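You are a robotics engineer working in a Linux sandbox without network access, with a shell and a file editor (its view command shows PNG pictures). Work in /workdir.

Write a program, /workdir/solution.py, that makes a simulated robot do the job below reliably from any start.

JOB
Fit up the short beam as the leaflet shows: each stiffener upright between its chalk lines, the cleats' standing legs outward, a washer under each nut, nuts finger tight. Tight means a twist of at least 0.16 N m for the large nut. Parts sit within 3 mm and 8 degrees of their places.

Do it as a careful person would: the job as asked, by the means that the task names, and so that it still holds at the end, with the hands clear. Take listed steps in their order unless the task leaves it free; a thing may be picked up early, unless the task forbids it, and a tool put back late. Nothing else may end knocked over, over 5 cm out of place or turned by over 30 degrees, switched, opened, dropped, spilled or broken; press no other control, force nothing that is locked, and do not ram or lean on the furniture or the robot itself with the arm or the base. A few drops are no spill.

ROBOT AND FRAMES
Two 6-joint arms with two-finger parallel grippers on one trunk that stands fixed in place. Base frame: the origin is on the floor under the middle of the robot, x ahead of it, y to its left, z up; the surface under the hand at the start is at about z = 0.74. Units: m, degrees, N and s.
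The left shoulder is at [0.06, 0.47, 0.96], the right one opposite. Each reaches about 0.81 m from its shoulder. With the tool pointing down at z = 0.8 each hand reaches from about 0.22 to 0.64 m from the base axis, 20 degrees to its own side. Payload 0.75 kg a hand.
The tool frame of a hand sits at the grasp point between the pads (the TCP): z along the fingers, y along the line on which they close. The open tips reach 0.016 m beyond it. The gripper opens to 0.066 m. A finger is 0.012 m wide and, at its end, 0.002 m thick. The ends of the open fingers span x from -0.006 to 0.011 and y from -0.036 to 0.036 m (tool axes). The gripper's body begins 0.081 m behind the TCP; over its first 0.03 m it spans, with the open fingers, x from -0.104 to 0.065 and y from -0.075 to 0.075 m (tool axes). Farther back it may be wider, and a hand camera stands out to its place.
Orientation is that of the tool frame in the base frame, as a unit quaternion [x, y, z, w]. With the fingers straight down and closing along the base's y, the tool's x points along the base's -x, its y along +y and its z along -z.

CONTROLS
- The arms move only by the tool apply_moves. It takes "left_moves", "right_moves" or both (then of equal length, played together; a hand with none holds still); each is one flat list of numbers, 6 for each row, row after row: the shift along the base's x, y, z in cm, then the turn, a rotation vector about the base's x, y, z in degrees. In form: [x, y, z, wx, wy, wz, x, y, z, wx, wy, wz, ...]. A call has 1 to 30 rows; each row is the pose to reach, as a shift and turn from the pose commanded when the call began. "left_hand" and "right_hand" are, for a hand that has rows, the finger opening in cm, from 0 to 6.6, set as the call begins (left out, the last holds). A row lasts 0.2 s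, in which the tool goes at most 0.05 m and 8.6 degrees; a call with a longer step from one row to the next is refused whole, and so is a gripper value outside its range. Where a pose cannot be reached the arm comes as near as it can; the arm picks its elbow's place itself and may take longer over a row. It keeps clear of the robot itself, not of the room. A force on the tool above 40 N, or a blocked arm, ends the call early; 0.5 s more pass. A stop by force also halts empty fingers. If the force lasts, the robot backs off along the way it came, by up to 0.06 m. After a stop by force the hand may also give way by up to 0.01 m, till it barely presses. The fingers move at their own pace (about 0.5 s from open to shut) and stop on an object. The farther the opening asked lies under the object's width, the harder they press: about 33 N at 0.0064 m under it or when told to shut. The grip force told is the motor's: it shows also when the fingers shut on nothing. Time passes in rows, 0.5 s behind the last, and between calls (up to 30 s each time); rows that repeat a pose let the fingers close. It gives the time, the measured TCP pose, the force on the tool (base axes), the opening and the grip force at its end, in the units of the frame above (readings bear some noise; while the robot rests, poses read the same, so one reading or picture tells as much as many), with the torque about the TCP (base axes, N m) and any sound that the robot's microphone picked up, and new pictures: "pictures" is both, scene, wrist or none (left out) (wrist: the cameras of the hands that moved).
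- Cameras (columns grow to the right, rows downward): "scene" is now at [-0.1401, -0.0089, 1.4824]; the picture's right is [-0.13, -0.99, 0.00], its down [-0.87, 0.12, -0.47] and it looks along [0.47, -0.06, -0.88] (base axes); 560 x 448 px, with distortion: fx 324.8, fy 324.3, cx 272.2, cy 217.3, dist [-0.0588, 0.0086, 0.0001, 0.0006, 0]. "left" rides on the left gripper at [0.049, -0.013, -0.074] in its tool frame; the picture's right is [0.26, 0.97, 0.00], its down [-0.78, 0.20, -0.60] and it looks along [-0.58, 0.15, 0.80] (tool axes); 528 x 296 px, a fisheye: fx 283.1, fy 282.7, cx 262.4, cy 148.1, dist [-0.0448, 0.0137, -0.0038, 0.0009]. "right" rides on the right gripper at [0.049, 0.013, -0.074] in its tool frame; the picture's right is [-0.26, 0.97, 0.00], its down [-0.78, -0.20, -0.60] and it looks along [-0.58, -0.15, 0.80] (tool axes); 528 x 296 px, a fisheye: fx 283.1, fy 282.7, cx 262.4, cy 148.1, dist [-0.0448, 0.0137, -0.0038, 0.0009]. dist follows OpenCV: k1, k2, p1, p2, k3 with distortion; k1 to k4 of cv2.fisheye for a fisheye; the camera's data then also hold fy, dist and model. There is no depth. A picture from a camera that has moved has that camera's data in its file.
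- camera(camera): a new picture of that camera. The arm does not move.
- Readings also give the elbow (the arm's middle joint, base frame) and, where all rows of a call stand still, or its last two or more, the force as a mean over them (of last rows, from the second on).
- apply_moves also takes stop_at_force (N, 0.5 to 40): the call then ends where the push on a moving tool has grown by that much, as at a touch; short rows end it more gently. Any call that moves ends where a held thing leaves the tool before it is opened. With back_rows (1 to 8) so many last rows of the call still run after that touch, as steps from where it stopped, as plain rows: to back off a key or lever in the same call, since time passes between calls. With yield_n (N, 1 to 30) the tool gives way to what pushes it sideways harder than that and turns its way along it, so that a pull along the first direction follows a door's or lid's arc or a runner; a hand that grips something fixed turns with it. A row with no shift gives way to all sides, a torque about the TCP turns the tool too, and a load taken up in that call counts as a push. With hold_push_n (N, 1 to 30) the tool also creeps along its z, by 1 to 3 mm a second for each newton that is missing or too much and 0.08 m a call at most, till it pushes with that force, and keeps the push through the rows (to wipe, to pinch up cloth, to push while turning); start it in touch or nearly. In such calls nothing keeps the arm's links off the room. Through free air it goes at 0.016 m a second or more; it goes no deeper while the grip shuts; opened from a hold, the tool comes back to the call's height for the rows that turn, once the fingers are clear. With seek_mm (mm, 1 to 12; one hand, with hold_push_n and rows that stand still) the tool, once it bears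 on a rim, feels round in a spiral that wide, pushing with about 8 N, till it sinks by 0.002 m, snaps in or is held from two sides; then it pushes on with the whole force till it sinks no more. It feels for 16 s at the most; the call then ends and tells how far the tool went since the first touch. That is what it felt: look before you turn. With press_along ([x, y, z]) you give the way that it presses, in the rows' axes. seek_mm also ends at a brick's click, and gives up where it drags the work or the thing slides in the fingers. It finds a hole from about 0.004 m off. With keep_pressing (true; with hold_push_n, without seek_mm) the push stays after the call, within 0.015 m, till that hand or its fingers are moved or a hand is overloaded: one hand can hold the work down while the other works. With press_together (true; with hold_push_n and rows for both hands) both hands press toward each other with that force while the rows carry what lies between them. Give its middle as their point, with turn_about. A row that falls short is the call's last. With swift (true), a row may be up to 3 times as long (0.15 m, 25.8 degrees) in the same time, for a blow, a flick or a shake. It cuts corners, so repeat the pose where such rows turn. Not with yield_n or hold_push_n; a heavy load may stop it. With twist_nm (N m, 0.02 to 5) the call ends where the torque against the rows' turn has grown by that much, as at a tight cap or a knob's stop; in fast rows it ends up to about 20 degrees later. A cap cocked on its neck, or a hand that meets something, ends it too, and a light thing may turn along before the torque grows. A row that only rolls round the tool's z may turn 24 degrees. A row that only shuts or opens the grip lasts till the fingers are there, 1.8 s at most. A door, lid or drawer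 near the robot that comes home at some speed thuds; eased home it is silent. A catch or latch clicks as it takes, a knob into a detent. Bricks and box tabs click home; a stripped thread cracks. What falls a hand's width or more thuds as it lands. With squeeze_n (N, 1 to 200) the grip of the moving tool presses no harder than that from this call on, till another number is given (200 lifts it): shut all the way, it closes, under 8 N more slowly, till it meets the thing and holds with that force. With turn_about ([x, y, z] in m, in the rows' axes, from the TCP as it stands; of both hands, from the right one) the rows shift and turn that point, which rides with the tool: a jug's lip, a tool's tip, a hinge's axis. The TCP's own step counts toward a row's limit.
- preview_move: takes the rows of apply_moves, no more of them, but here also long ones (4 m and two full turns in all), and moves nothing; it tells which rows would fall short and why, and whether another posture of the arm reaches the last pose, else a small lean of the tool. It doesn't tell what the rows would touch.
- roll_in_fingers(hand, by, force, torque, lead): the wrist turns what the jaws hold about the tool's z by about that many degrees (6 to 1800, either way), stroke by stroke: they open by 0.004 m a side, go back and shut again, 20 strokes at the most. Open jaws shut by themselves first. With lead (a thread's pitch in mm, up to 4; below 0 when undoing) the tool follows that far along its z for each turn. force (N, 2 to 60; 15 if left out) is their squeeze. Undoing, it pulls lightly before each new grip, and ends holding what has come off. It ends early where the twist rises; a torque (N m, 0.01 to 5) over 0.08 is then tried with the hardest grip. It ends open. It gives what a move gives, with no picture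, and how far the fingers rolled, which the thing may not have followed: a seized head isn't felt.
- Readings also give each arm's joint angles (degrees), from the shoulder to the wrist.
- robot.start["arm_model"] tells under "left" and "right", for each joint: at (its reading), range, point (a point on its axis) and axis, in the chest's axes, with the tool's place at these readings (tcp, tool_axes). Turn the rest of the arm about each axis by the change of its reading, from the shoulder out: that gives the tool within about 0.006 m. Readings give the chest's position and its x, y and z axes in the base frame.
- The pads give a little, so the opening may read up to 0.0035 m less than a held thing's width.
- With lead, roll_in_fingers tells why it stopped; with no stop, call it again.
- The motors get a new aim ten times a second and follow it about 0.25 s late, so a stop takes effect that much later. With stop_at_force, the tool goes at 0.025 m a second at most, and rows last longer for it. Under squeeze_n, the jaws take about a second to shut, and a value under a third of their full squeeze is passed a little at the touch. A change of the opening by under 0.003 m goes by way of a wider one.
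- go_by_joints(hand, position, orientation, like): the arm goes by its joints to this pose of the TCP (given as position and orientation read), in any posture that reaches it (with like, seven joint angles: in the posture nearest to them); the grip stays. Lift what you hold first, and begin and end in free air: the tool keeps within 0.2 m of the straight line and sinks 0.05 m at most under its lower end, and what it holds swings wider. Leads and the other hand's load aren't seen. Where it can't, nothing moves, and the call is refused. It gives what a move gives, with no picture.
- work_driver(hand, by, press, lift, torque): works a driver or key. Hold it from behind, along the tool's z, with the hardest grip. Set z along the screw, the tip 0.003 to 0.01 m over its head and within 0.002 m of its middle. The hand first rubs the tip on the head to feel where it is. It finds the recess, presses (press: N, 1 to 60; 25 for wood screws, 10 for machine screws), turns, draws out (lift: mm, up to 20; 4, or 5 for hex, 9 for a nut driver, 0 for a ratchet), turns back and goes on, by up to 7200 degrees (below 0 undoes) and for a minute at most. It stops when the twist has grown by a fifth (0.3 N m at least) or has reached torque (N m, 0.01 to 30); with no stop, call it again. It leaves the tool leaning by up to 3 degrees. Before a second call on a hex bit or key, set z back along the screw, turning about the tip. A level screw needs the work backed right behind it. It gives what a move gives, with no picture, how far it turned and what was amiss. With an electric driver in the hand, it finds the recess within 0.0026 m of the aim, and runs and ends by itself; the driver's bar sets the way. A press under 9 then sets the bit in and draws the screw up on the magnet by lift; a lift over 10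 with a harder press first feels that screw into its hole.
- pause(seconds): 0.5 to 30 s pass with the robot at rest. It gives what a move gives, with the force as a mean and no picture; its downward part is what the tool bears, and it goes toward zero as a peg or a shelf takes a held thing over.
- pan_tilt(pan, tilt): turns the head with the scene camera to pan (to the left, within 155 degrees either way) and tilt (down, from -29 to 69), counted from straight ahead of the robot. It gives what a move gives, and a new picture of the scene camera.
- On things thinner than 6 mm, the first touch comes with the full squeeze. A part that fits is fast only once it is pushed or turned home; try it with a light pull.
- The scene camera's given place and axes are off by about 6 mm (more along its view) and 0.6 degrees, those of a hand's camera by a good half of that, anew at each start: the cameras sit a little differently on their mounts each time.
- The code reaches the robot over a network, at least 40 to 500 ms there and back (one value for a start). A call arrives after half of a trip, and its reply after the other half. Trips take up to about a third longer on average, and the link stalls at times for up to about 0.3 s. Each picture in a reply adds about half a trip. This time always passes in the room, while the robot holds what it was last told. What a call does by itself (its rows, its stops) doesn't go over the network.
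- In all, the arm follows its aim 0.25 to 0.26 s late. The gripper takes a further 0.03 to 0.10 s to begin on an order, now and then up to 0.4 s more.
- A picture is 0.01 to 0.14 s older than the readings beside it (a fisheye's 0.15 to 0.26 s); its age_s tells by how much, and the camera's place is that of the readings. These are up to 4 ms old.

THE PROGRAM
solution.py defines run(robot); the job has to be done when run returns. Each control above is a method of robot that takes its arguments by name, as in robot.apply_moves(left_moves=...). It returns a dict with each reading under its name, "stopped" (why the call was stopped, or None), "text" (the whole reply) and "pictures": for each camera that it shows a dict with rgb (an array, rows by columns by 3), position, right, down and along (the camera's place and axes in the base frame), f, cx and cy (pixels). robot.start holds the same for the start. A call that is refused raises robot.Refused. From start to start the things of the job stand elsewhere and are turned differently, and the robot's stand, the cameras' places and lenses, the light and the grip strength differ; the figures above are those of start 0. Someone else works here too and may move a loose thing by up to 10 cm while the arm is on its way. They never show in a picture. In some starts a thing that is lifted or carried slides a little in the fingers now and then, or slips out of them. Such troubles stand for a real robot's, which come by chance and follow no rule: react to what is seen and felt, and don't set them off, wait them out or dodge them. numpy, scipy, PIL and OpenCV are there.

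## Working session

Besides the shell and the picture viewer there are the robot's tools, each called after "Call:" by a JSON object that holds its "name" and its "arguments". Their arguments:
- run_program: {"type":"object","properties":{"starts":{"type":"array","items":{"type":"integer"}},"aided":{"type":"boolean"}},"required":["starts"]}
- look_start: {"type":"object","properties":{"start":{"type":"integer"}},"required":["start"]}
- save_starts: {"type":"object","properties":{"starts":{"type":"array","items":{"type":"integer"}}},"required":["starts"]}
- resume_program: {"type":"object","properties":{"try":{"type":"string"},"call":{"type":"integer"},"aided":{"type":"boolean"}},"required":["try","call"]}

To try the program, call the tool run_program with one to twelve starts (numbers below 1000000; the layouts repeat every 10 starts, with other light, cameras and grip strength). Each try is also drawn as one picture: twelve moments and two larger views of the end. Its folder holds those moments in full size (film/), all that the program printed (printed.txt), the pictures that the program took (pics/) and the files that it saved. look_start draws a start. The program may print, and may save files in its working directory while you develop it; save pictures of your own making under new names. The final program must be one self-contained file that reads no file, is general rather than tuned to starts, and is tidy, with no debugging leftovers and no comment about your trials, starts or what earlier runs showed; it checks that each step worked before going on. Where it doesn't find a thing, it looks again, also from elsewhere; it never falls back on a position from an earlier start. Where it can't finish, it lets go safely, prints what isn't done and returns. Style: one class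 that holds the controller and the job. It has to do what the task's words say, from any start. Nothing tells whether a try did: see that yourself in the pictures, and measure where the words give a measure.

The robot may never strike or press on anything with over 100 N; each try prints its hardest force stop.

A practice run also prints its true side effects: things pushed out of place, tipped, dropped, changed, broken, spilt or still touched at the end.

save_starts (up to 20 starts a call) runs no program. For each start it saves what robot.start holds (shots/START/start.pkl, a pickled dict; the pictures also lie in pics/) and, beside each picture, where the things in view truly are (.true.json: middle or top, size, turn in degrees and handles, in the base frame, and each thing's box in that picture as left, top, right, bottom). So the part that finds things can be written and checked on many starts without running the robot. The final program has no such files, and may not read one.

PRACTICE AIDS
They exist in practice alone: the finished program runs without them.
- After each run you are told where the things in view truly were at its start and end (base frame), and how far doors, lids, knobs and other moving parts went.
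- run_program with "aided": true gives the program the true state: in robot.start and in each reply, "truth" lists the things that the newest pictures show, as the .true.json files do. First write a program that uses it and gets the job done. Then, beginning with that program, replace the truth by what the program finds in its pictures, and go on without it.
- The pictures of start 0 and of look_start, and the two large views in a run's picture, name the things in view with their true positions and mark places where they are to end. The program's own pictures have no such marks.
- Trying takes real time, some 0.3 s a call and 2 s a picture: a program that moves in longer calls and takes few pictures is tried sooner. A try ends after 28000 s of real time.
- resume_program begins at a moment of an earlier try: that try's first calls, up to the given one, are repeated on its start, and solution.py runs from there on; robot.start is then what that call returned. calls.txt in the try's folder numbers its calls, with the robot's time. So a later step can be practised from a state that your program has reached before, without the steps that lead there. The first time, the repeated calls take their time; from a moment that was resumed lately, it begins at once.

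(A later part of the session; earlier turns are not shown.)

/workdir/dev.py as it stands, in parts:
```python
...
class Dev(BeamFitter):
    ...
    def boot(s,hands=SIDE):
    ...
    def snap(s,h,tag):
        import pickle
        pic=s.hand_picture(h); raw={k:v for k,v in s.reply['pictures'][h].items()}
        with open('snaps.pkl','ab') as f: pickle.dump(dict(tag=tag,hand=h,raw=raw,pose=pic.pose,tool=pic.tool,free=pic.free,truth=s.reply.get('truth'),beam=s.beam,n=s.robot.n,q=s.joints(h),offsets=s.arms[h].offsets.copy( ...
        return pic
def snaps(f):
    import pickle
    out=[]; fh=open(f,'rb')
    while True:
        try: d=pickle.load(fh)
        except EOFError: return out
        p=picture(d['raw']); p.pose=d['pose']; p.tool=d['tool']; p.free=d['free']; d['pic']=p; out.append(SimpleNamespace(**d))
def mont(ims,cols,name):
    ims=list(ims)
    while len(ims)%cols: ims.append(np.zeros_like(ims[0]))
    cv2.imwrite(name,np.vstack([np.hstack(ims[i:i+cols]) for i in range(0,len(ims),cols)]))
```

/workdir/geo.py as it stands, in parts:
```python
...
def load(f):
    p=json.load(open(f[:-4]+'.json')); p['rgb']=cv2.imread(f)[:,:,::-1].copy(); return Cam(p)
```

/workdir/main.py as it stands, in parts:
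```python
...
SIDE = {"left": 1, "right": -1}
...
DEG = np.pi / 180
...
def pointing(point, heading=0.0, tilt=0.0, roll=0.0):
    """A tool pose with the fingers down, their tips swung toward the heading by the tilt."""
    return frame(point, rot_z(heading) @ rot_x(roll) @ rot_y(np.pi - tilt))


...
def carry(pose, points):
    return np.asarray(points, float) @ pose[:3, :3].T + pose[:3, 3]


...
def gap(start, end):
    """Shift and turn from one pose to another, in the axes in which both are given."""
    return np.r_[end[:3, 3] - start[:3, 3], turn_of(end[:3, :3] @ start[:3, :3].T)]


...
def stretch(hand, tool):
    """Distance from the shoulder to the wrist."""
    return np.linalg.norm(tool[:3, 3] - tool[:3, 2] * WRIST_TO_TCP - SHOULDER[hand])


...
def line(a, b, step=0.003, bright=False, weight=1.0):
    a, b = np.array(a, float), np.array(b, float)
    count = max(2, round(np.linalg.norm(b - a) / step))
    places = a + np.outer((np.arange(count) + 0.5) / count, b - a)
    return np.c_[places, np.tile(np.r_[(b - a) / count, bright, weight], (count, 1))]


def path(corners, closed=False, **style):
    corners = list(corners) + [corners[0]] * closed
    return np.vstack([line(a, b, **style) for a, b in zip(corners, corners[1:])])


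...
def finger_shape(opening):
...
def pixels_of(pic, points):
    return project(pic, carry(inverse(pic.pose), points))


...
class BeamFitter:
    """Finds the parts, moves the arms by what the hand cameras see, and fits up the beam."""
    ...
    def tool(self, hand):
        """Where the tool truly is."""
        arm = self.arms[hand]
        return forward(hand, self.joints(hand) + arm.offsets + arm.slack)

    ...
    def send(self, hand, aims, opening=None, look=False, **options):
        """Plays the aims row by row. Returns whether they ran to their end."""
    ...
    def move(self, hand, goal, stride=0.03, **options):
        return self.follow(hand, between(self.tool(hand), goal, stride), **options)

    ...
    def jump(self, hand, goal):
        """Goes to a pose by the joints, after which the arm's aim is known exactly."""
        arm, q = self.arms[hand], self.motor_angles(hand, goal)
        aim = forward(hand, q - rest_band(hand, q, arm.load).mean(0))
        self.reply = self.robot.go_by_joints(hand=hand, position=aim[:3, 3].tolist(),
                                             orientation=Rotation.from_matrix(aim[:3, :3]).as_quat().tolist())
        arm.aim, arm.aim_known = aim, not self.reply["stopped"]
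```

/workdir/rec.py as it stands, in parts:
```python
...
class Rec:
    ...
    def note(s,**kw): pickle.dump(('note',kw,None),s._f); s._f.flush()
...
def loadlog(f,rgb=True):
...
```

View /workdir/v/a.png

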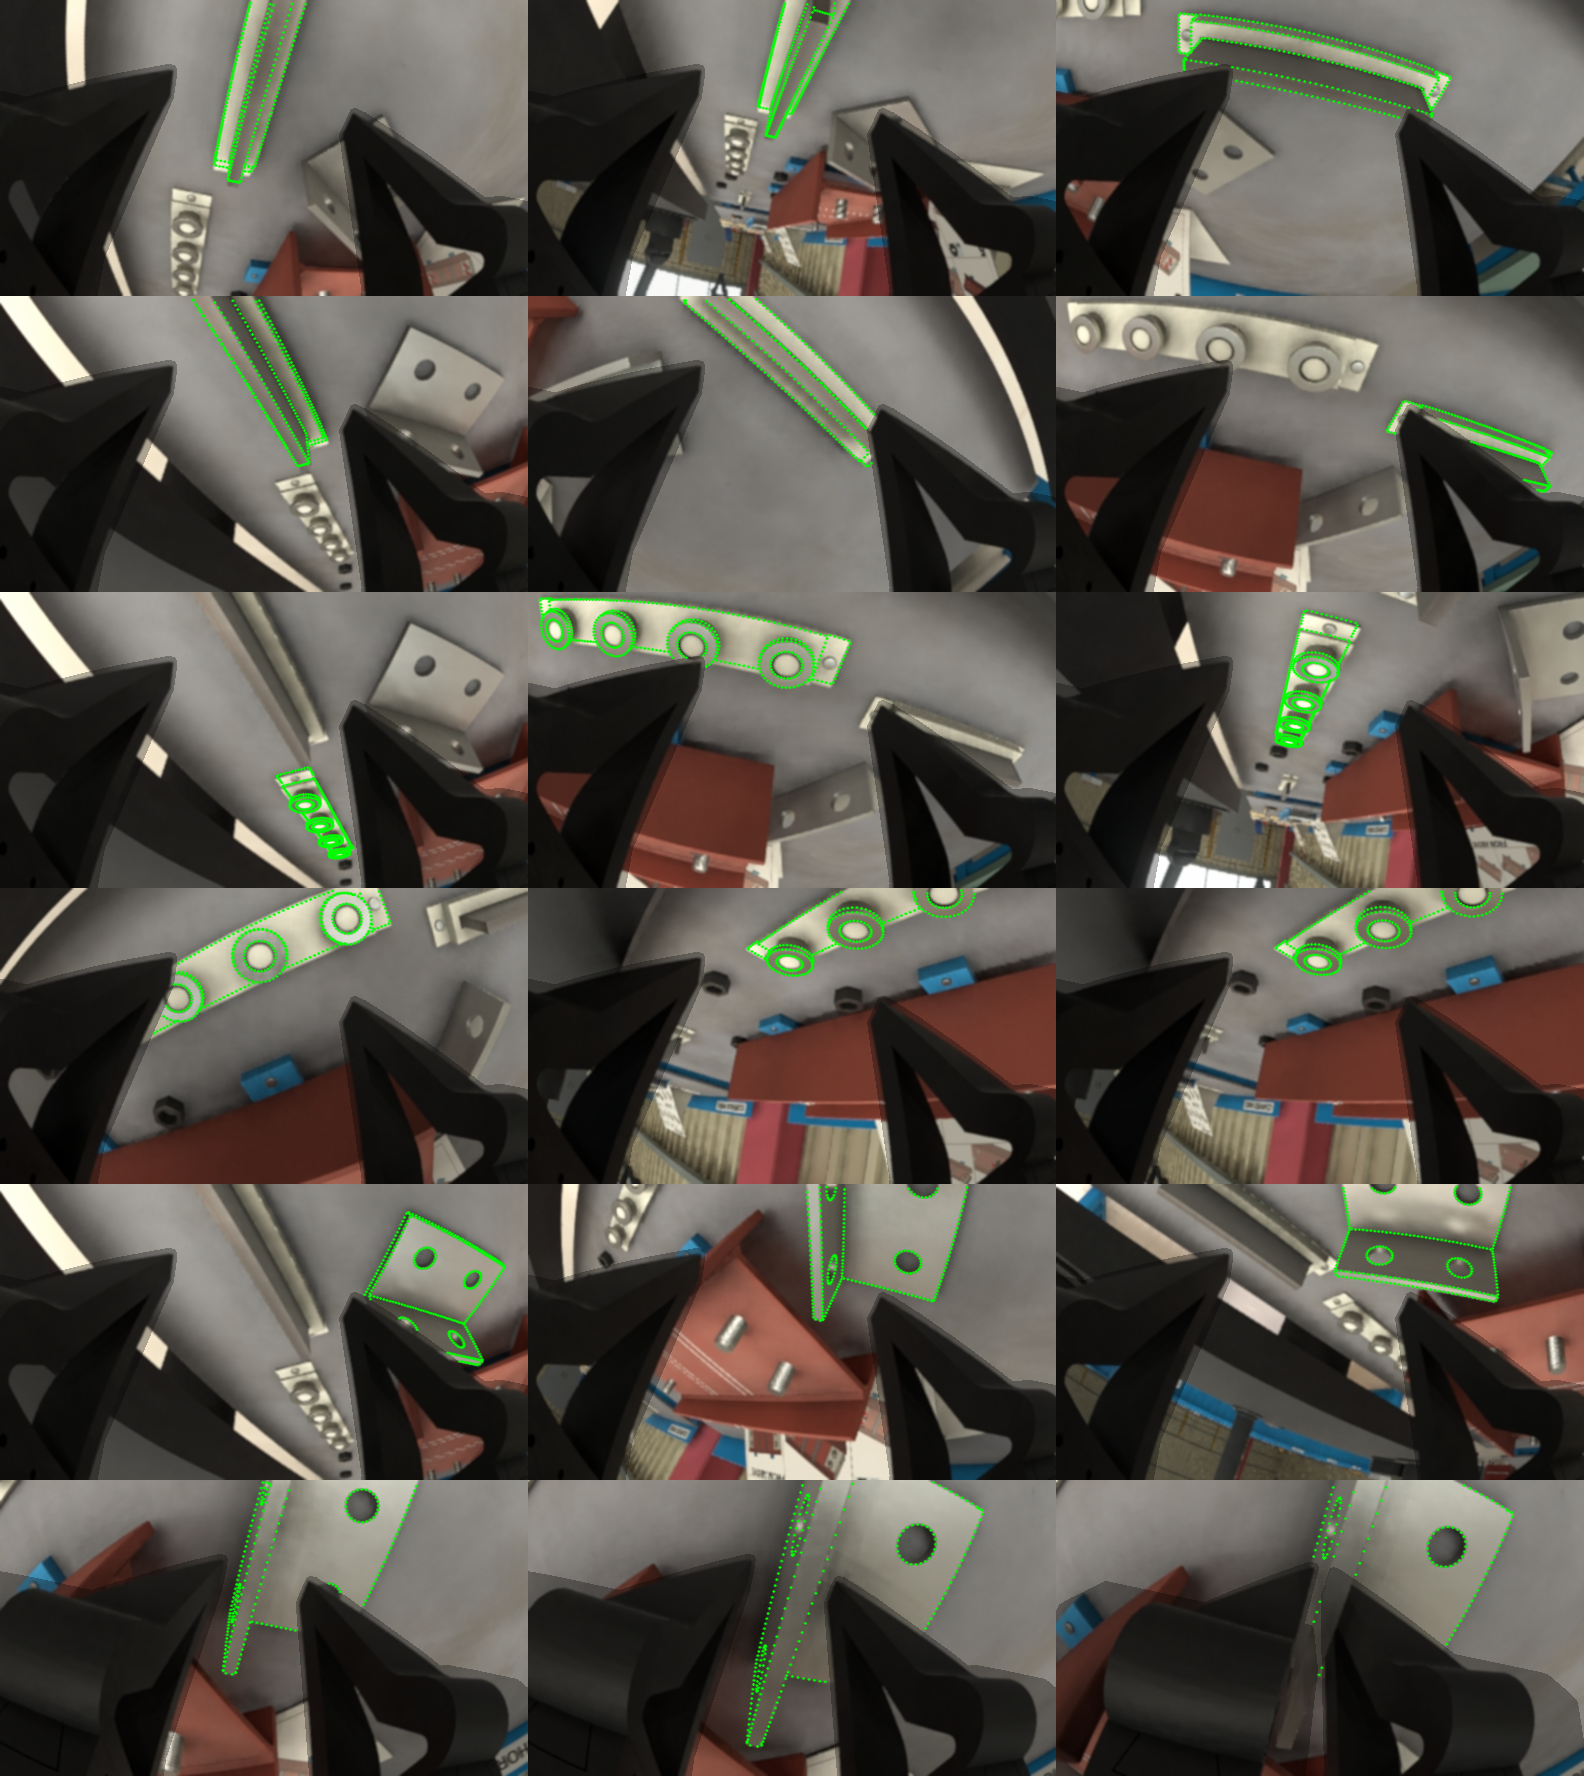

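```bash
cd /workdir && cat > solution.py <<'EOF'
import sys; sys.path.insert(0,'/workdir')
from dev import *
import pickle
def run(robot):
    d=BeamFitter(robot)
    for h in SIDE: d.jump(h,pointing([0.24,0.47*SIDE[h],1.02]))
    r=robot.pan_tilt(pan=0,tilt=50)
    pickle.dump(dict(r),open('scene.pkl','wb'))
EOF
```

```text
(no output)
```

Call:
{"name": "run_program", "arguments": {"starts": [20,21,22,23,24,25,26,27,28,29], "aided": true}}

```text
start 20: the program ran to its end; ended at 6 s after 3 calls; force stops 0; side effects: none; picture: runs/007_start20/film.png
truly, at the start (base frame, m): stiffener plate middle [0.3, 0.295, 0.762], turned -90.0 degrees; end cleat middle [0.418, 0.22, 0.765], turned -128.0 degrees; stiffener plate middle [0.3, -0.395, 0.762], turned -90.0 degrees; end cleat middle [0.492, -0.298, 0.765], turned 25.0 degrees; thick washer middle [0.27, 0.136, 0.758], turned -90.0 degrees; thick washer middle [0.27, 0.082, 0.758], turned -90.0 degrees; thick washer middle [0.27, 0.028, 0.758], turned -90.0 degrees; thick washer middle [0.27, -0.026, 0.758], turned -90.0 degrees; large nut middle [0.35, -0.04, 0.746], turned -119.0 degrees; large nut middle [0.26, -0.122, 0.746], turned -15.0 degrees; large nut middle [0.374, -0.26, 0.746], turned 1.0 degrees; large nut middle [0.236, -0.258, 0.746], turned 17.0 degrees; beam leaflet middle [0.674, 0.011, 0.873], turned -76.0 degrees
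truly, at the end (base frame, m): stiffener plate middle [0.3, 0.295, 0.762], turned -90.0 degrees; end cleat middle [0.418, 0.22, 0.765], turned -128.0 degrees; stiffener plate middle [0.3, -0.395, 0.762], turned -90.0 degrees; end cleat middle [0.492, -0.298, 0.765], turned 25.0 degrees; thick washer middle [0.27, 0.136, 0.758], turned -90.0 degrees; thick washer middle [0.27, 0.082, 0.758], turned -90.0 degrees; thick washer middle [0.27, 0.028, 0.758], turned -90.0 degrees; thick washer middle [0.27, -0.026, 0.758], turned -90.0 degrees; large nut middle [0.35, -0.04, 0.746], turned -119.0 degrees; large nut middle [0.26, -0.122, 0.746], turned -15.0 degrees; large nut middle [0.374, -0.26, 0.746], turned 1.0 degrees; large nut middle [0.236, -0.258, 0.746], turned 17.0 degrees

start 21: the program ran to its end; ended at 5 s after 3 calls; force stops 0; side effects: none; picture: runs/007_start21/film.png
truly, at the start (base frame, m): stiffener plate middle [0.35, 0.345, 0.762], turned -90.0 degrees; end cleat middle [0.452, 0.301, 0.765], turned 29.0 degrees; stiffener plate middle [0.35, -0.345, 0.762], turned -90.0 degrees; end cleat middle [0.535, -0.289, 0.765], turned 69.0 degrees; thick washer middle [0.32, 0.186, 0.758], turned -90.0 degrees; thick washer middle [0.32, 0.132, 0.758], turned -90.0 degrees; thick washer middle [0.32, 0.078, 0.758], turned -90.0 degrees; thick washer middle [0.32, 0.024, 0.758], turned -90.0 degrees; large nut middle [0.364, -0.045, 0.746], turned 138.0 degrees; large nut middle [0.437, -0.223, 0.746], turned 18.0 degrees; large nut middle [0.379, -0.2, 0.746], turned 13.0 degrees; large nut middle [0.433, -0.307, 0.746], turned 30.0 degrees
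truly, at the end (base frame, m): stiffener plate middle [0.35, 0.345, 0.762], turned -90.0 degrees; end cleat middle [0.452, 0.301, 0.765], turned 29.0 degrees; stiffener plate middle [0.35, -0.345, 0.762], turned -90.0 degrees; end cleat middle [0.535, -0.289, 0.765], turned 69.0 degrees; thick washer middle [0.32, 0.186, 0.758], turned -90.0 degrees; thick washer middle [0.32, 0.132, 0.758], turned -90.0 degrees; thick washer middle [0.32, 0.078, 0.758], turned -90.0 degrees; thick washer middle [0.32, 0.024, 0.758], turned -90.0 degrees; large nut middle [0.364, -0.045, 0.746], turned 138.0 degrees; large nut middle [0.437, -0.223, 0.746], turned 18.0 degrees; large nut middle [0.379, -0.2, 0.746], turned 13.0 degrees; large nut middle [0.433, -0.307, 0.746], turned 30.0 degrees

start 22: the program ran to its end; ended at 5 s after 3 calls; force stops 0; side effects: none; picture: runs/007_start22/film.png
truly, at the start (base frame, m): stiffener plate middle [0.35, 0.345, 0.762], turned -90.0 degrees; end cleat middle [0.498, 0.371, 0.765], turned -33.0 degrees; stiffener plate middle [0.35, -0.345, 0.762], turned -90.0 degrees; end cleat middle [0.535, -0.323, 0.765], turned 140.0 degrees; thick washer middle [0.32, 0.186, 0.758], turned -90.0 degrees; thick washer middle [0.32, 0.132, 0.758], turned -90.0 degrees; thick washer middle [0.32, 0.078, 0.758], turned -90.0 degrees; thick washer middle [0.32, 0.024, 0.758], turned -90.0 degrees; large nut middle [0.368, -0.045, 0.746], turned 85.0 degrees; large nut middle [0.292, -0.077, 0.746], turned 35.0 degrees; large nut middle [0.388, -0.178, 0.746], turned 31.0 degrees; large nut middle [0.315, -0.186, 0.746], turned 89.0 degrees
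truly, at the end (base frame, m): stiffener plate middle [0.35, 0.345, 0.762], turned -90.0 degrees; end cleat middle [0.498, 0.371, 0.765], turned -33.0 degrees; stiffener plate middle [0.35, -0.345, 0.762], turned -90.0 degrees; end cleat middle [0.535, -0.323, 0.765], turned 140.0 degrees; thick washer middle [0.32, 0.186, 0.758], turned -90.0 degrees; thick washer middle [0.32, 0.132, 0.758], turned -90.0 degrees; thick washer middle [0.32, 0.078, 0.758], turned -90.0 degrees; thick washer middle [0.32, 0.024, 0.758], turned -90.0 degrees; large nut middle [0.368, -0.045, 0.746], turned 85.0 degrees; large nut middle [0.292, -0.077, 0.746], turned 35.0 degrees; large nut middle [0.388, -0.178, 0.746], turned 31.0 degrees; large nut middle [0.315, -0.186, 0.746], turned 89.0 degrees

start 23: the program ran to its end; ended at 5 s after 3 calls; force stops 0; side effects: none; picture: runs/007_start23/film.png
truly, at the start (base frame, m): stiffener plate middle [0.3, 0.295, 0.762], turned -90.0 degrees; end cleat middle [0.449, 0.306, 0.765], turned -14.0 degrees; stiffener plate middle [0.3, -0.395, 0.762], turned -90.0 degrees; end cleat middle [0.408, -0.35, 0.765], turned -76.0 degrees; thick washer middle [0.27, 0.136, 0.758], turned -90.0 degrees; thick washer middle [0.27, 0.082, 0.758], turned -90.0 degrees; thick washer middle [0.27, 0.028, 0.758], turned -90.0 degrees; thick washer middle [0.27, -0.026, 0.758], turned -90.0 degrees; large nut middle [0.308, -0.089, 0.746], turned -19.0 degrees; large nut middle [0.267, -0.15, 0.746], turned -5.0 degrees; large nut middle [0.352, -0.259, 0.746], turned 3.0 degrees; large nut middle [0.266, -0.24, 0.746], turned 26.0 degrees; beam leaflet middle [0.665, -0.001, 0.873], turned -89.0 degrees
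truly, at the end (base frame, m): stiffener plate middle [0.3, 0.295, 0.762], turned -90.0 degrees; end cleat middle [0.449, 0.306, 0.765], turned -14.0 degrees; stiffener plate middle [0.3, -0.395, 0.762], turned -90.0 degrees; end cleat middle [0.408, -0.35, 0.765], turned -76.0 degrees; thick washer middle [0.27, 0.136, 0.758], turned -90.0 degrees; thick washer middle [0.27, 0.082, 0.758], turned -90.0 degrees; thick washer middle [0.27, 0.028, 0.758], turned -90.0 degrees; thick washer middle [0.27, -0.026, 0.758], turned -90.0 degrees; large nut middle [0.308, -0.089, 0.746], turned -19.0 degrees; large nut middle [0.267, -0.15, 0.746], turned -5.0 degrees; large nut middle [0.352, -0.259, 0.746], turned 3.0 degrees; large nut middle [0.266, -0.24, 0.746], turned 26.0 degrees

start 24: the program ran to its end; ended at 6 s after 3 calls; force stops 0; side effects: none; picture: runs/007_start24/film.png
truly, at the start (base frame, m): stiffener plate middle [0.4, 0.345, 0.762], turned -90.0 degrees; end cleat middle [0.637, 0.306, 0.765], turned -43.0 degrees; stiffener plate middle [0.4, -0.345, 0.762], turned -90.0 degrees; end cleat middle [0.605, -0.297, 0.765], turned 125.0 degrees; thick washer middle [0.37, 0.186, 0.758], turned -90.0 degrees; thick washer middle [0.37, 0.132, 0.758], turned -90.0 degrees; thick washer middle [0.37, 0.078, 0.758], turned -90.0 degrees; thick washer middle [0.37, 0.024, 0.758], turned -90.0 degrees; large nut middle [0.447, 0.019, 0.746], turned -14.0 degrees; large nut middle [0.359, -0.055, 0.746], turned 44.0 degrees; large nut middle [0.437, -0.167, 0.746], turned 52.0 degrees; large nut middle [0.47, -0.298, 0.746], turned 29.0 degrees
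truly, at the end (base frame, m): stiffener plate middle [0.4, 0.345, 0.762], turned -90.0 degrees; end cleat middle [0.637, 0.306, 0.765], turned -43.0 degrees; stiffener plate middle [0.4, -0.345, 0.762], turned -90.0 degrees; end cleat middle [0.605, -0.297, 0.765], turned 125.0 degrees; thick washer middle [0.37, 0.186, 0.758], turned -90.0 degrees; thick washer middle [0.37, 0.132, 0.758], turned -90.0 degrees; thick washer middle [0.37, 0.078, 0.758], turned -90.0 degrees; thick washer middle [0.37, 0.024, 0.758], turned -90.0 degrees; large nut middle [0.447, 0.019, 0.746], turned -14.0 degrees; large nut middle [0.359, -0.055, 0.746], turned 44.0 degrees; large nut middle [0.437, -0.167, 0.746], turned 52.0 degrees; large nut middle [0.47, -0.298, 0.746], turned 29.0 degrees

start 25: the program ran to its end; ended at 5 s after 3 calls; force stops 0; side effects: none; picture: runs/007_start25/film.png
truly, at the start (base frame, m): stiffener plate middle [0.3, 0.295, 0.762], turned -90.0 degrees; end cleat middle [0.568, 0.253, 0.765], turned -166.0 degrees; stiffener plate middle [0.3, -0.395, 0.762], turned -90.0 degrees; end cleat middle [0.415, -0.321, 0.765], turned 19.0 degrees; thick washer middle [0.27, 0.136, 0.758], turned -90.0 degrees; thick washer middle [0.27, 0.082, 0.758], turned -90.0 degrees; thick washer middle [0.27, 0.028, 0.758], turned -90.0 degrees; thick washer middle [0.27, -0.026, 0.758], turned -90.0 degrees; large nut middle [0.324, -0.02, 0.746], turned 15.0 degrees; large nut middle [0.345, -0.222, 0.746], turned 42.0 degrees; large nut middle [0.219, -0.161, 0.746], turned 24.0 degrees; large nut middle [0.224, -0.222, 0.746], turned 33.0 degrees; beam leaflet middle [0.663, -0.114, 0.873], turned -92.0 degrees
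truly, at the end (base frame, m): stiffener plate middle [0.3, 0.295, 0.762], turned -90.0 degrees; end cleat middle [0.568, 0.253, 0.765], turned -166.0 degrees; stiffener plate middle [0.3, -0.395, 0.762], turned -90.0 degrees; end cleat middle [0.415, -0.321, 0.765], turned 19.0 degrees; thick washer middle [0.27, 0.136, 0.758], turned -90.0 degrees; thick washer middle [0.27, 0.082, 0.758], turned -90.0 degrees; thick washer middle [0.27, 0.028, 0.758], turned -90.0 degrees; thick washer middle [0.27, -0.026, 0.758], turned -90.0 degrees; large nut middle [0.324, -0.02, 0.746], turned 15.0 degrees; large nut middle [0.345, -0.222, 0.746], turned 42.0 degrees; large nut middle [0.219, -0.161, 0.746], turned 24.0 degrees; large nut middle [0.224, -0.222, 0.746], turned 33.0 degrees

start 26: the program ran to its end; ended at 6 s after 3 calls; force stops 0; side effects: none; picture: runs/007_start26/film.png
truly, at the start (base frame, m): stiffener plate middle [0.45, 0.245, 0.762], turned -90.0 degrees; end cleat middle [0.667, 0.215, 0.765], turned -101.0 degrees; stiffener plate middle [0.45, -0.445, 0.762], turned -90.0 degrees; end cleat middle [0.601, -0.422, 0.765], turned -73.0 degrees; thick washer middle [0.42, 0.086, 0.758], turned -90.0 degrees; thick washer middle [0.42, 0.032, 0.758], turned -90.0 degrees; thick washer middle [0.42, -0.022, 0.758], turned -90.0 degrees; thick washer middle [0.42, -0.076, 0.758], turned -90.0 degrees; large nut middle [0.381, -0.146, 0.746], turned -72.0 degrees; large nut middle [0.37, -0.203, 0.746], turned 27.0 degrees; large nut middle [0.436, -0.243, 0.746], turned 1.0 degrees; large nut middle [0.504, -0.333, 0.746], turned 15.0 degrees
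truly, at the end (base frame, m): stiffener plate middle [0.45, 0.245, 0.762], turned -90.0 degrees; end cleat middle [0.667, 0.215, 0.765], turned -101.0 degrees; stiffener plate middle [0.45, -0.445, 0.762], turned -90.0 degrees; end cleat middle [0.601, -0.422, 0.765], turned -73.0 degrees; thick washer middle [0.42, 0.086, 0.758], turned -90.0 degrees; thick washer middle [0.42, 0.032, 0.758], turned -90.0 degrees; thick washer middle [0.42, -0.022, 0.758], turned -90.0 degrees; thick washer middle [0.42, -0.076, 0.758], turned -90.0 degrees; large nut middle [0.381, -0.146, 0.746], turned -72.0 degrees; large nut middle [0.37, -0.203, 0.746], turned 27.0 degrees; large nut middle [0.436, -0.243, 0.746], turned 1.0 degrees; large nut middle [0.504, -0.333, 0.746], turned 15.0 degrees

start 27: the program ran to its end; ended at 5 s after 3 calls; force stops 0; side effects: none; picture: runs/007_start27/film.png
truly, at the start (base frame, m): stiffener plate middle [0.45, 0.295, 0.762], turned -90.0 degrees; end cleat middle [0.706, 0.299, 0.765], turned 25.0 degrees; stiffener plate middle [0.45, -0.395, 0.762], turned -90.0 degrees; end cleat middle [0.699, -0.393, 0.765], turned 112.0 degrees; thick washer middle [0.42, 0.136, 0.758], turned -90.0 degrees; thick washer middle [0.42, 0.082, 0.758], turned -90.0 degrees; thick washer middle [0.42, 0.028, 0.758], turned -90.0 degrees; thick washer middle [0.42, -0.026, 0.758], turned -90.0 degrees; large nut middle [0.474, -0.004, 0.746], turned 156.0 degrees; large nut middle [0.377, -0.107, 0.746], turned 18.0 degrees; large nut middle [0.503, -0.078, 0.747], turned 44.0 degrees; large nut middle [0.539, -0.298, 0.746], turned 44.0 degrees
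truly, at the end (base frame, m): stiffener plate middle [0.45, 0.295, 0.762], turned -90.0 degrees; end cleat middle [0.706, 0.299, 0.765], turned 25.0 degrees; stiffener plate middle [0.45, -0.395, 0.762], turned -90.0 degrees; end cleat middle [0.699, -0.393, 0.765], turned 112.0 degrees; thick washer middle [0.42, 0.136, 0.758], turned -90.0 degrees; thick washer middle [0.42, 0.082, 0.758], turned -90.0 degrees; thick washer middle [0.42, 0.028, 0.758], turned -90.0 degrees; thick washer middle [0.42, -0.026, 0.758], turned -90.0 degrees; large nut middle [0.474, -0.004, 0.746], turned 156.0 degrees; large nut middle [0.377, -0.107, 0.746], turned 18.0 degrees; large nut middle [0.503, -0.078, 0.747], turned 44.0 degrees; large nut middle [0.539, -0.298, 0.746], turned 44.0 degrees

start 28: the program ran to its end; ended at 5 s after 3 calls; force stops 0; side effects: none; picture: runs/007_start28/film.png
truly, at the start (base frame, m): stiffener plate middle [0.45, 0.345, 0.762], turned -90.0 degrees; end cleat middle [0.62, 0.324, 0.765], turned -178.0 degrees; stiffener plate middle [0.45, -0.345, 0.762], turned -90.0 degrees; end cleat middle [0.602, -0.367, 0.765], turned -100.0 degrees; thick washer middle [0.42, 0.186, 0.758], turned -90.0 degrees; thick washer middle [0.42, 0.132, 0.758], turned -90.0 degrees; thick washer middle [0.42, 0.078, 0.758], turned -90.0 degrees; thick washer middle [0.42, 0.024, 0.758], turned -90.0 degrees; large nut middle [0.461, -0.12, 0.746], turned 8.0 degrees; large nut middle [0.498, -0.01, 0.746], turned 49.0 degrees; large nut middle [0.469, -0.2, 0.746], turned 37.0 degrees; large nut middle [0.499, -0.276, 0.746], turned 164.0 degrees
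truly, at the end (base frame, m): stiffener plate middle [0.45, 0.345, 0.762], turned -90.0 degrees; end cleat middle [0.62, 0.324, 0.765], turned -178.0 degrees; stiffener plate middle [0.45, -0.345, 0.762], turned -90.0 degrees; end cleat middle [0.602, -0.367, 0.765], turned -100.0 degrees; thick washer middle [0.42, 0.186, 0.758], turned -90.0 degrees; thick washer middle [0.42, 0.132, 0.758], turned -90.0 degrees; thick washer middle [0.42, 0.078, 0.758], turned -90.0 degrees; thick washer middle [0.42, 0.024, 0.758], turned -90.0 degrees; large nut middle [0.461, -0.12, 0.746], turned 8.0 degrees; large nut middle [0.498, -0.01, 0.746], turned 49.0 degrees; large nut middle [0.469, -0.2, 0.746], turned 37.0 degrees; large nut middle [0.499, -0.276, 0.746], turned 164.0 degrees

start 29: the program ran to its end; ended at 5 s after 3 calls; force stops 0; side effects: none; picture: runs/007_start29/film.png
truly, at the start (base frame, m): stiffener plate middle [0.35, 0.395, 0.762], turned -90.0 degrees; end cleat middle [0.627, 0.36, 0.765], turned 97.0 degrees; stiffener plate middle [0.35, -0.295, 0.762], turned -90.0 degrees; end cleat middle [0.459, -0.188, 0.765], turned 5.0 degrees; thick washer middle [0.32, 0.236, 0.758], turned -90.0 degrees; thick washer middle [0.32, 0.182, 0.758], turned -90.0 degrees; thick washer middle [0.32, 0.128, 0.758], turned -90.0 degrees; thick washer middle [0.32, 0.074, 0.758], turned -90.0 degrees; large nut middle [0.344, 0.014, 0.746], turned 169.0 degrees; large nut middle [0.381, 0.081, 0.746], turned 11.0 degrees; large nut middle [0.374, -0.167, 0.746], turned 6.0 degrees; large nut middle [0.27, -0.122, 0.746], turned 82.0 degrees; beam leaflet middle [0.74, 0.06, 0.873], turned -77.0 degrees
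truly, at the end (base frame, m): stiffener plate middle [0.35, 0.395, 0.762], turned -90.0 degrees; end cleat middle [0.627, 0.36, 0.765], turned 97.0 degrees; stiffener plate middle [0.35, -0.295, 0.762], turned -90.0 degrees; end cleat middle [0.459, -0.188, 0.765], turned 5.0 degrees; thick washer middle [0.32, 0.236, 0.758], turned -90.0 degrees; thick washer middle [0.32, 0.182, 0.758], turned -90.0 degrees; thick washer middle [0.32, 0.128, 0.758], turned -90.0 degrees; thick washer middle [0.32, 0.074, 0.758], turned -90.0 degrees; large nut middle [0.344, 0.014, 0.746], turned 169.0 degrees; large nut middle [0.381, 0.081, 0.746], turned 11.0 degrees; large nut middle [0.374, -0.167, 0.746], turned 6.0 degrees; large nut middle [0.27, -0.122, 0.746], turned 82.0 degrees
```

```bash
cd /workdir && cat > t1.py <<'EOF'
from dev import *
import pickle
ims=[]
for k in range(20,30):
    r=pickle.load(open(f'runs/007_start{k}/scene.pkl','rb')); p=r['pictures']['scene']; ims.append(p['rgb'][:330,:,::-1].copy())
    print(k,p['f'],[(t['centre'],t['yaw']) for t in r['truth'] if 'leaf' in t['name']],len(r['truth']))
mont(ims,3,'v/a.png')
EOF
python3 t1.py
```

```text
20 257.6 [] 12
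21 261.6 [] 12
22 280.5 [] 12
23 284.5 [] 12
24 308.8 [] 12
25 289.2 [] 12
26 288.9 [] 12
27 258.2 [] 12
28 299.6 [] 12
29 301.9 [] 12
```

View /workdir/v/a.png

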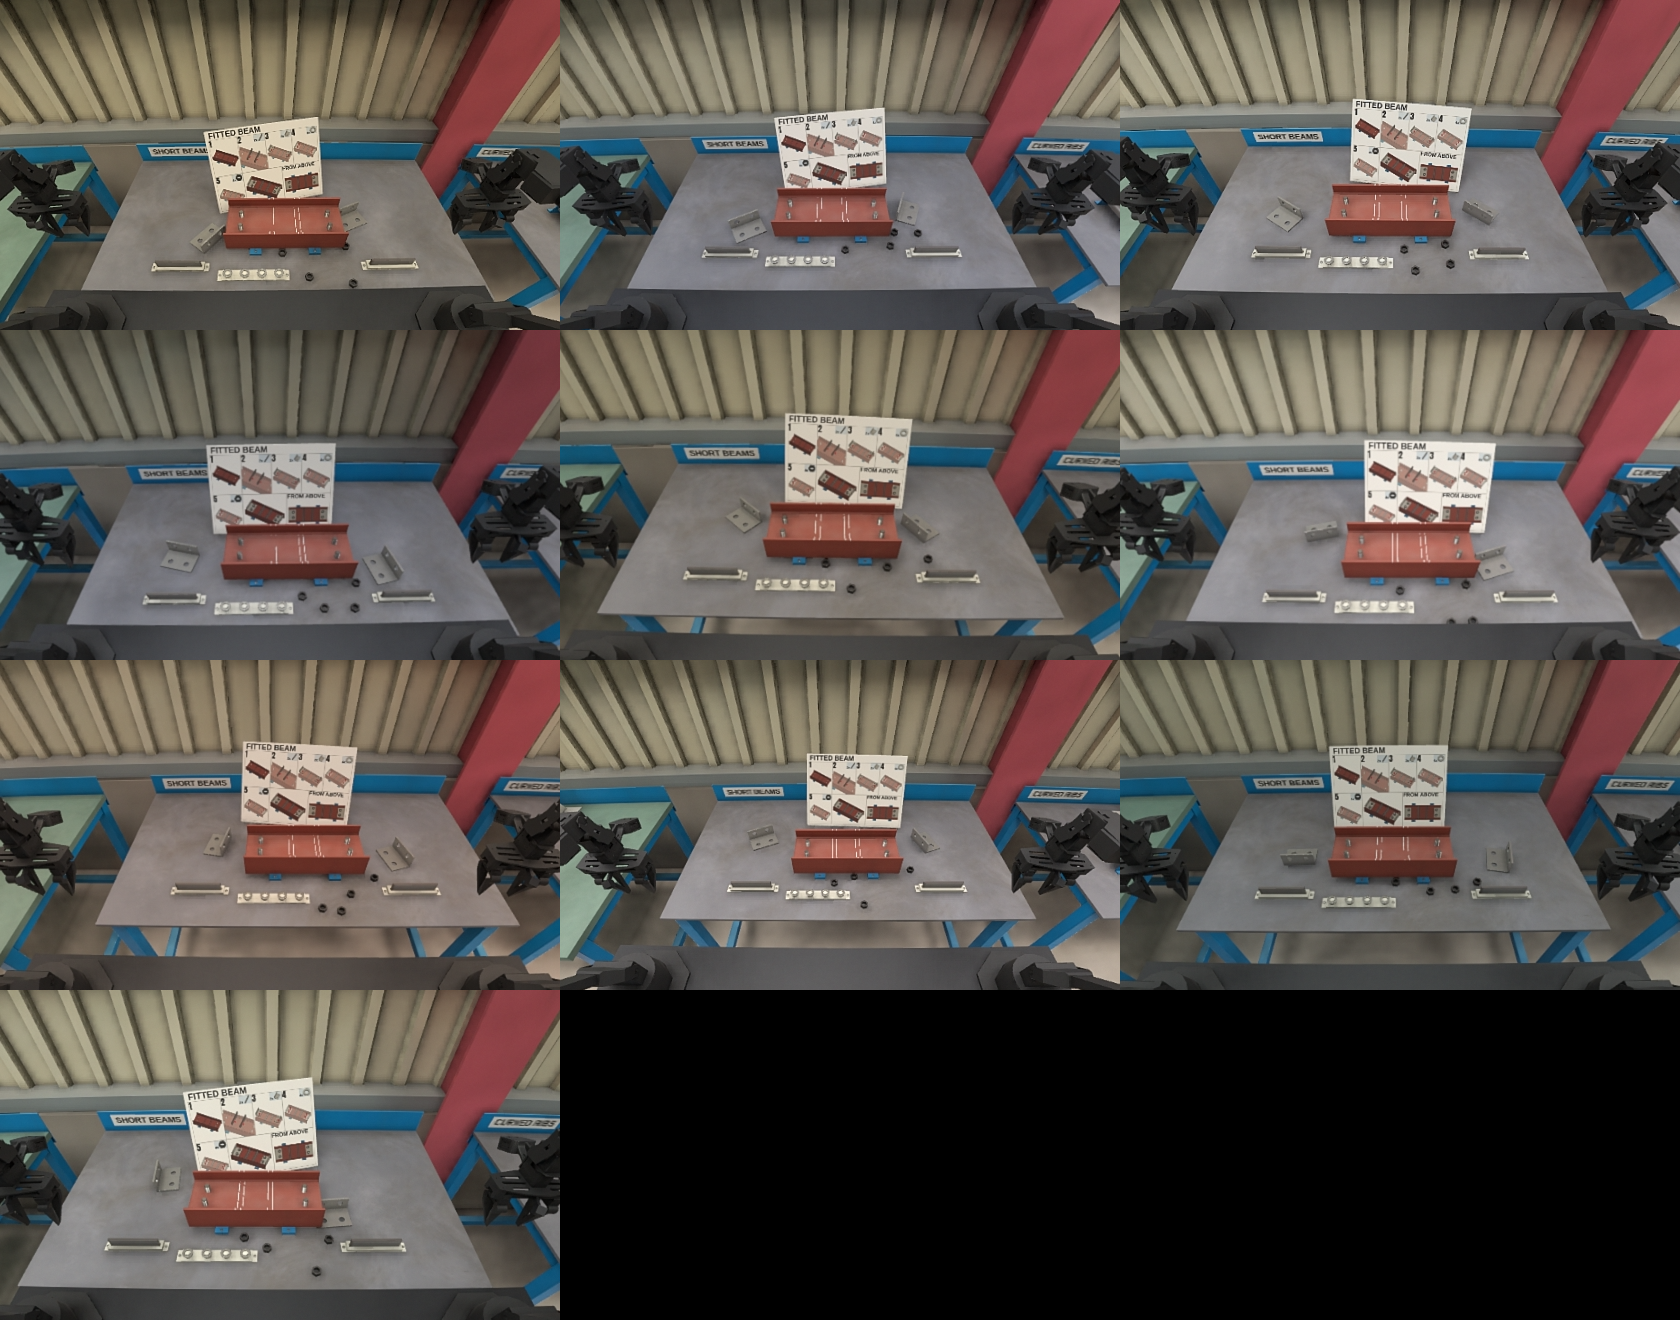

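```bash
cd /workdir && cat > solution.py <<'EOF'
import sys; sys.path.insert(0,'/workdir')
from dev import *
def run(robot):
    d=Dev(robot); d.boot(); h='right'; arm=d.arms[h]
    def pv(G):
        rows=[float(v) for v in gap(arm.aim,G)*np.repeat([100,1/DEG],3)]
        return robot.preview_move(right_moves=rows)
    d.jump(h,pointing([.3,-.15,.9]))
    r=pv(pointing([.3,-.15,.8])); print({k:v for k,v in r.items() if k!='truth'})
    r=pv(pointing([.18,-.15,.76])); print({k:v for k,v in r.items() if k!='truth'})
    ok=pv(pointing([.3,-.15,.8]))['text']
    for hd,tl,z in((0,0,.757),(0,20,.757),(90,0,.757),(170,0,.757),(90,25,.757),(0,0,.80),(0,0,.84),(0,-15,.757),(45,0,.757)):
        lo,hi=.1,.32
        for i in range(6):
            m=(lo+hi)/2; t=pv(pointing([m,-.15,z],hd*DEG,tl*DEG))['text']
            if 'short' in t and t!=ok: lo=m
            else: hi=m
        print('body',hd,tl,z,round(hi,3))
    d.jump(h,pointing([.55,-.47,.86]))
    for x in(.655,.66,.662,.664,.666,.67): G=pointing([x,-.47,.80]); print(round(stretch(h,G),4),pv(G)['text'][:150])
    # side views of the right hand by the left camera
    d.jump(h,pointing([.33,-.02,.95]))
    for op,hd in((.034,0),(.034,90),(.034,170),(.034,-60)):
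        d.move(h,pointing([.33,-.05,.95],hd*DEG),opening=op)
        d.jump('left',pointing([.33,.19,1.0],-90*DEG,55*DEG)); d.send('left',[d.arms['left'].aim],look=True); d.snap('left','side'); d.robot.note(tool=d.tool(h))
EOF
```

```text
(no output)
```

Call:
{"name": "run_program", "arguments": {"starts": [8], "aided": true}}

```text
start 8: the program ran to its end; ended at 87 s after 92 calls; force stops 0; side effects: none; picture: runs/008_start8/film.png
truly, at the start (base frame, m): stiffener plate middle [0.45, 0.345, 0.762], turned -90.0 degrees; end cleat middle [0.62, 0.324, 0.765], turned -178.0 degrees; stiffener plate middle [0.45, -0.345, 0.762], turned -90.0 degrees; end cleat middle [0.602, -0.367, 0.765], turned -100.0 degrees; thick washer middle [0.42, 0.186, 0.758], turned -90.0 degrees; thick washer middle [0.42, 0.132, 0.758], turned -90.0 degrees; thick washer middle [0.42, 0.078, 0.758], turned -90.0 degrees; thick washer middle [0.42, 0.024, 0.758], turned -90.0 degrees; large nut middle [0.461, -0.12, 0.746], turned 8.0 degrees; large nut middle [0.498, -0.01, 0.746], turned 49.0 degrees; large nut middle [0.469, -0.2, 0.746], turned 37.0 degrees; large nut middle [0.499, -0.276, 0.746], turned 164.0 degrees
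truly, at the end (base frame, m): stiffener plate middle [0.45, 0.345, 0.762], turned -90.0 degrees; end cleat middle [0.62, 0.324, 0.765], turned -178.0 degrees; stiffener plate middle [0.45, -0.345, 0.762], turned -90.0 degrees; end cleat middle [0.602, -0.367, 0.765], turned -100.0 degrees; thick washer middle [0.42, 0.186, 0.758], turned -90.0 degrees; thick washer middle [0.42, 0.132, 0.758], turned -90.0 degrees; thick washer middle [0.42, 0.078, 0.758], turned -90.0 degrees; thick washer middle [0.42, 0.024, 0.758], turned -90.0 degrees; large nut middle [0.461, -0.12, 0.746], turned 8.0 degrees; large nut middle [0.498, -0.01, 0.746], turned 49.0 degrees; large nut middle [0.469, -0.2, 0.746], turned 37.0 degrees; large nut middle [0.499, -0.276, 0.746], turned 164.0 degrees
1.00 0.94 395 beam [591.7  -0.8 750.3] off [ 0.6  0.1 -0.5 -1.8  1.8 -4.4] mount [-1.1  0.8  0.4] slack [-0.1  0.2  0.2 -0.4  0.2 -0.2]
left 2 0.98 0.87 267 beam [591.3  -0.5 751. ] off [ 0.6 -0.  -0.4 -1.8  1.9 -4.4] mount [-1.1  0.8  0.4] slack [ 0.  -0.1 -0.2  0.1 -0.5 -0.1]
left 3 0.99 0.91 108 beam [591.1  -0.4 750.9] off [ 0.6 -0.1 -0.3 -1.8  1.8 -4.5] mount [-1.1  0.8  0.4] slack [ 0.1  0.  -0.   0.2  0.  -0.2]
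left 4 0.99 0.93 299 beam [591.1  -0.3 749.9] off [ 0.6 -0.1 -0.1 -1.8  1.6 -4.5] mount [-1.2  0.8  0.4] slack [-0.2  0.1  0.3 -0.2  0.5  0.1]
right 0 0.98 0.97 289 beam [590.9  -0.5 749.8] off [-0.8  0.   0.1  1.8  1.2  2. ] mount [-3.8 -2.4  5.9] slack [-0.  0.  0.  0.  0.  0.]
right 1 0.99 0.95 399 beam [590.4  -0.9 749.9] off [-0.7 -0.1  0.3  1.8  1.1  2.2] mount [-4.1 -2.4  5.9] slack [ 0.   0.2  0.1  0.2 -0.2 -0.1]
right 2 0.99 0.94 281 beam [590.1  -1.2 750.3] off [-0.8 -0.1  0.2  1.8  1.3  2.1] mount [-4.  -2.5  6. ] slack [-0.2  0.1  0.  -0.5  0.1  0.2]
right 3 0.99 0.97 103 beam [590.3  -0.9 750.4] off [-0.8 -0.   0.1  1.8  1.3  2.1] mount [-4.  -2.4  6. ] slack [0.  0.1 0.2 0.  0.4 0.1]
right 4 0.99 0.99 329 beam [590.2  -1.2 750. ] off [-0.8 -0.1  0.3  1.8  1.2  2.2] mount [-4.  -2.5  6. ] slack [ 0.1 -0.2 -0.1  0.4 -0.2  0.2]
{'stopped': None, 'text': 'every row is in reach', 'every row is in reach': '', 'pictures': {}}
{'stopped': None, 'text': "right hand would fall short: row 1 (row 1: the arm would meet the robot's body; short by 0.04 m and 1.0 degrees; no clear posture reaches the last pose from here)", 'right hand would fall short': "row 1 (row 1: the arm would meet the robot's body; short by 0.04 m and 1.0 degrees; no clear posture reaches the last pose from here)", 'pictures': {}}
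body 0 0 0.757 0.238
body 0 20 0.757 0.268
body 90 0 0.757 0.255
body 170 0 0.757 0.22
body 90 25 0.757 0.255
body 0 0 0.8 0.196
body 0 0 0.84 0.186
body 0 -15 0.757 0.193
body 45 0 0.757 0.244
0.5963 every row is in reach
0.6013 every row is in reach
0.6033 every row is in reach
0.6053 right hand would fall short: row 1 (row 1: joint 2 at its end (1 is at the shoulder); short by 0.004 m and 0.0 degrees; another posture of the arm rea
0.6073 right hand would fall short: row 1 (row 1: joint 2 at its end (1 is at the shoulder); short by 0.006 m and 0.0 degrees; no clear posture reaches the l
0.6113 right hand would fall short: row 1 (row 1: joint 2 at its end (1 is at the shoulder); short by 0.01 m and 0.0 degrees; no clear posture reaches the la
```

```bash
cd /workdir && cat > t1.py <<'EOF'
from dev import *
from rec import loadlog
S=snaps('runs/008_start8/snaps.pkl'); T=[kw['tool'] for n,kw,r in loadlog('runs/008_start8/log.pkl',False) if n=='note']
ims=[]
boxes=[((-.04,-.075,-.13),(.04,.075,-.075)),((.03,-.004,-.10),(.066,.03,-.068)),((-.104,-.045,-.16),(0,.045,-.081))]
for s,t in zip(S,T):
    im=np.clip(255*(s.raw['rgb'][:,:,::-1]/255.)**0.5,0,255).astype(np.uint8); im=cv2.resize(im,None,fx=1.6,fy=1.6,interpolation=cv2.INTER_CUBIC); raw=im.copy()
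    for k,(lo,hi) in enumerate(boxes):
        C=np.array(list(product(*zip(lo,hi))))
        for i in range(8):
            for j in range(i):
                if (C[i]!=C[j]).sum()==1:
                    for p in pixels_of(s.pic,carry(t,line(C[i],C[j],.003)[:,:3])): cv2.circle(im,tuple(np.rint(p*1.6).astype(int).tolist()),1,[(0,255,0),(255,0,255),(0,255,255)][k],-1)
    for b in finger_shape(.034).bodies:
        for p in pixels_of(s.pic,carry(t,b)): cv2.circle(im,tuple(np.rint(p*1.6).astype(int).tolist()),0,(0,0,255),-1)
    ims+=[raw,im]
mont(ims,2,'v/a.png')
EOF
python3 t1.py
```

```text
(no output)
```

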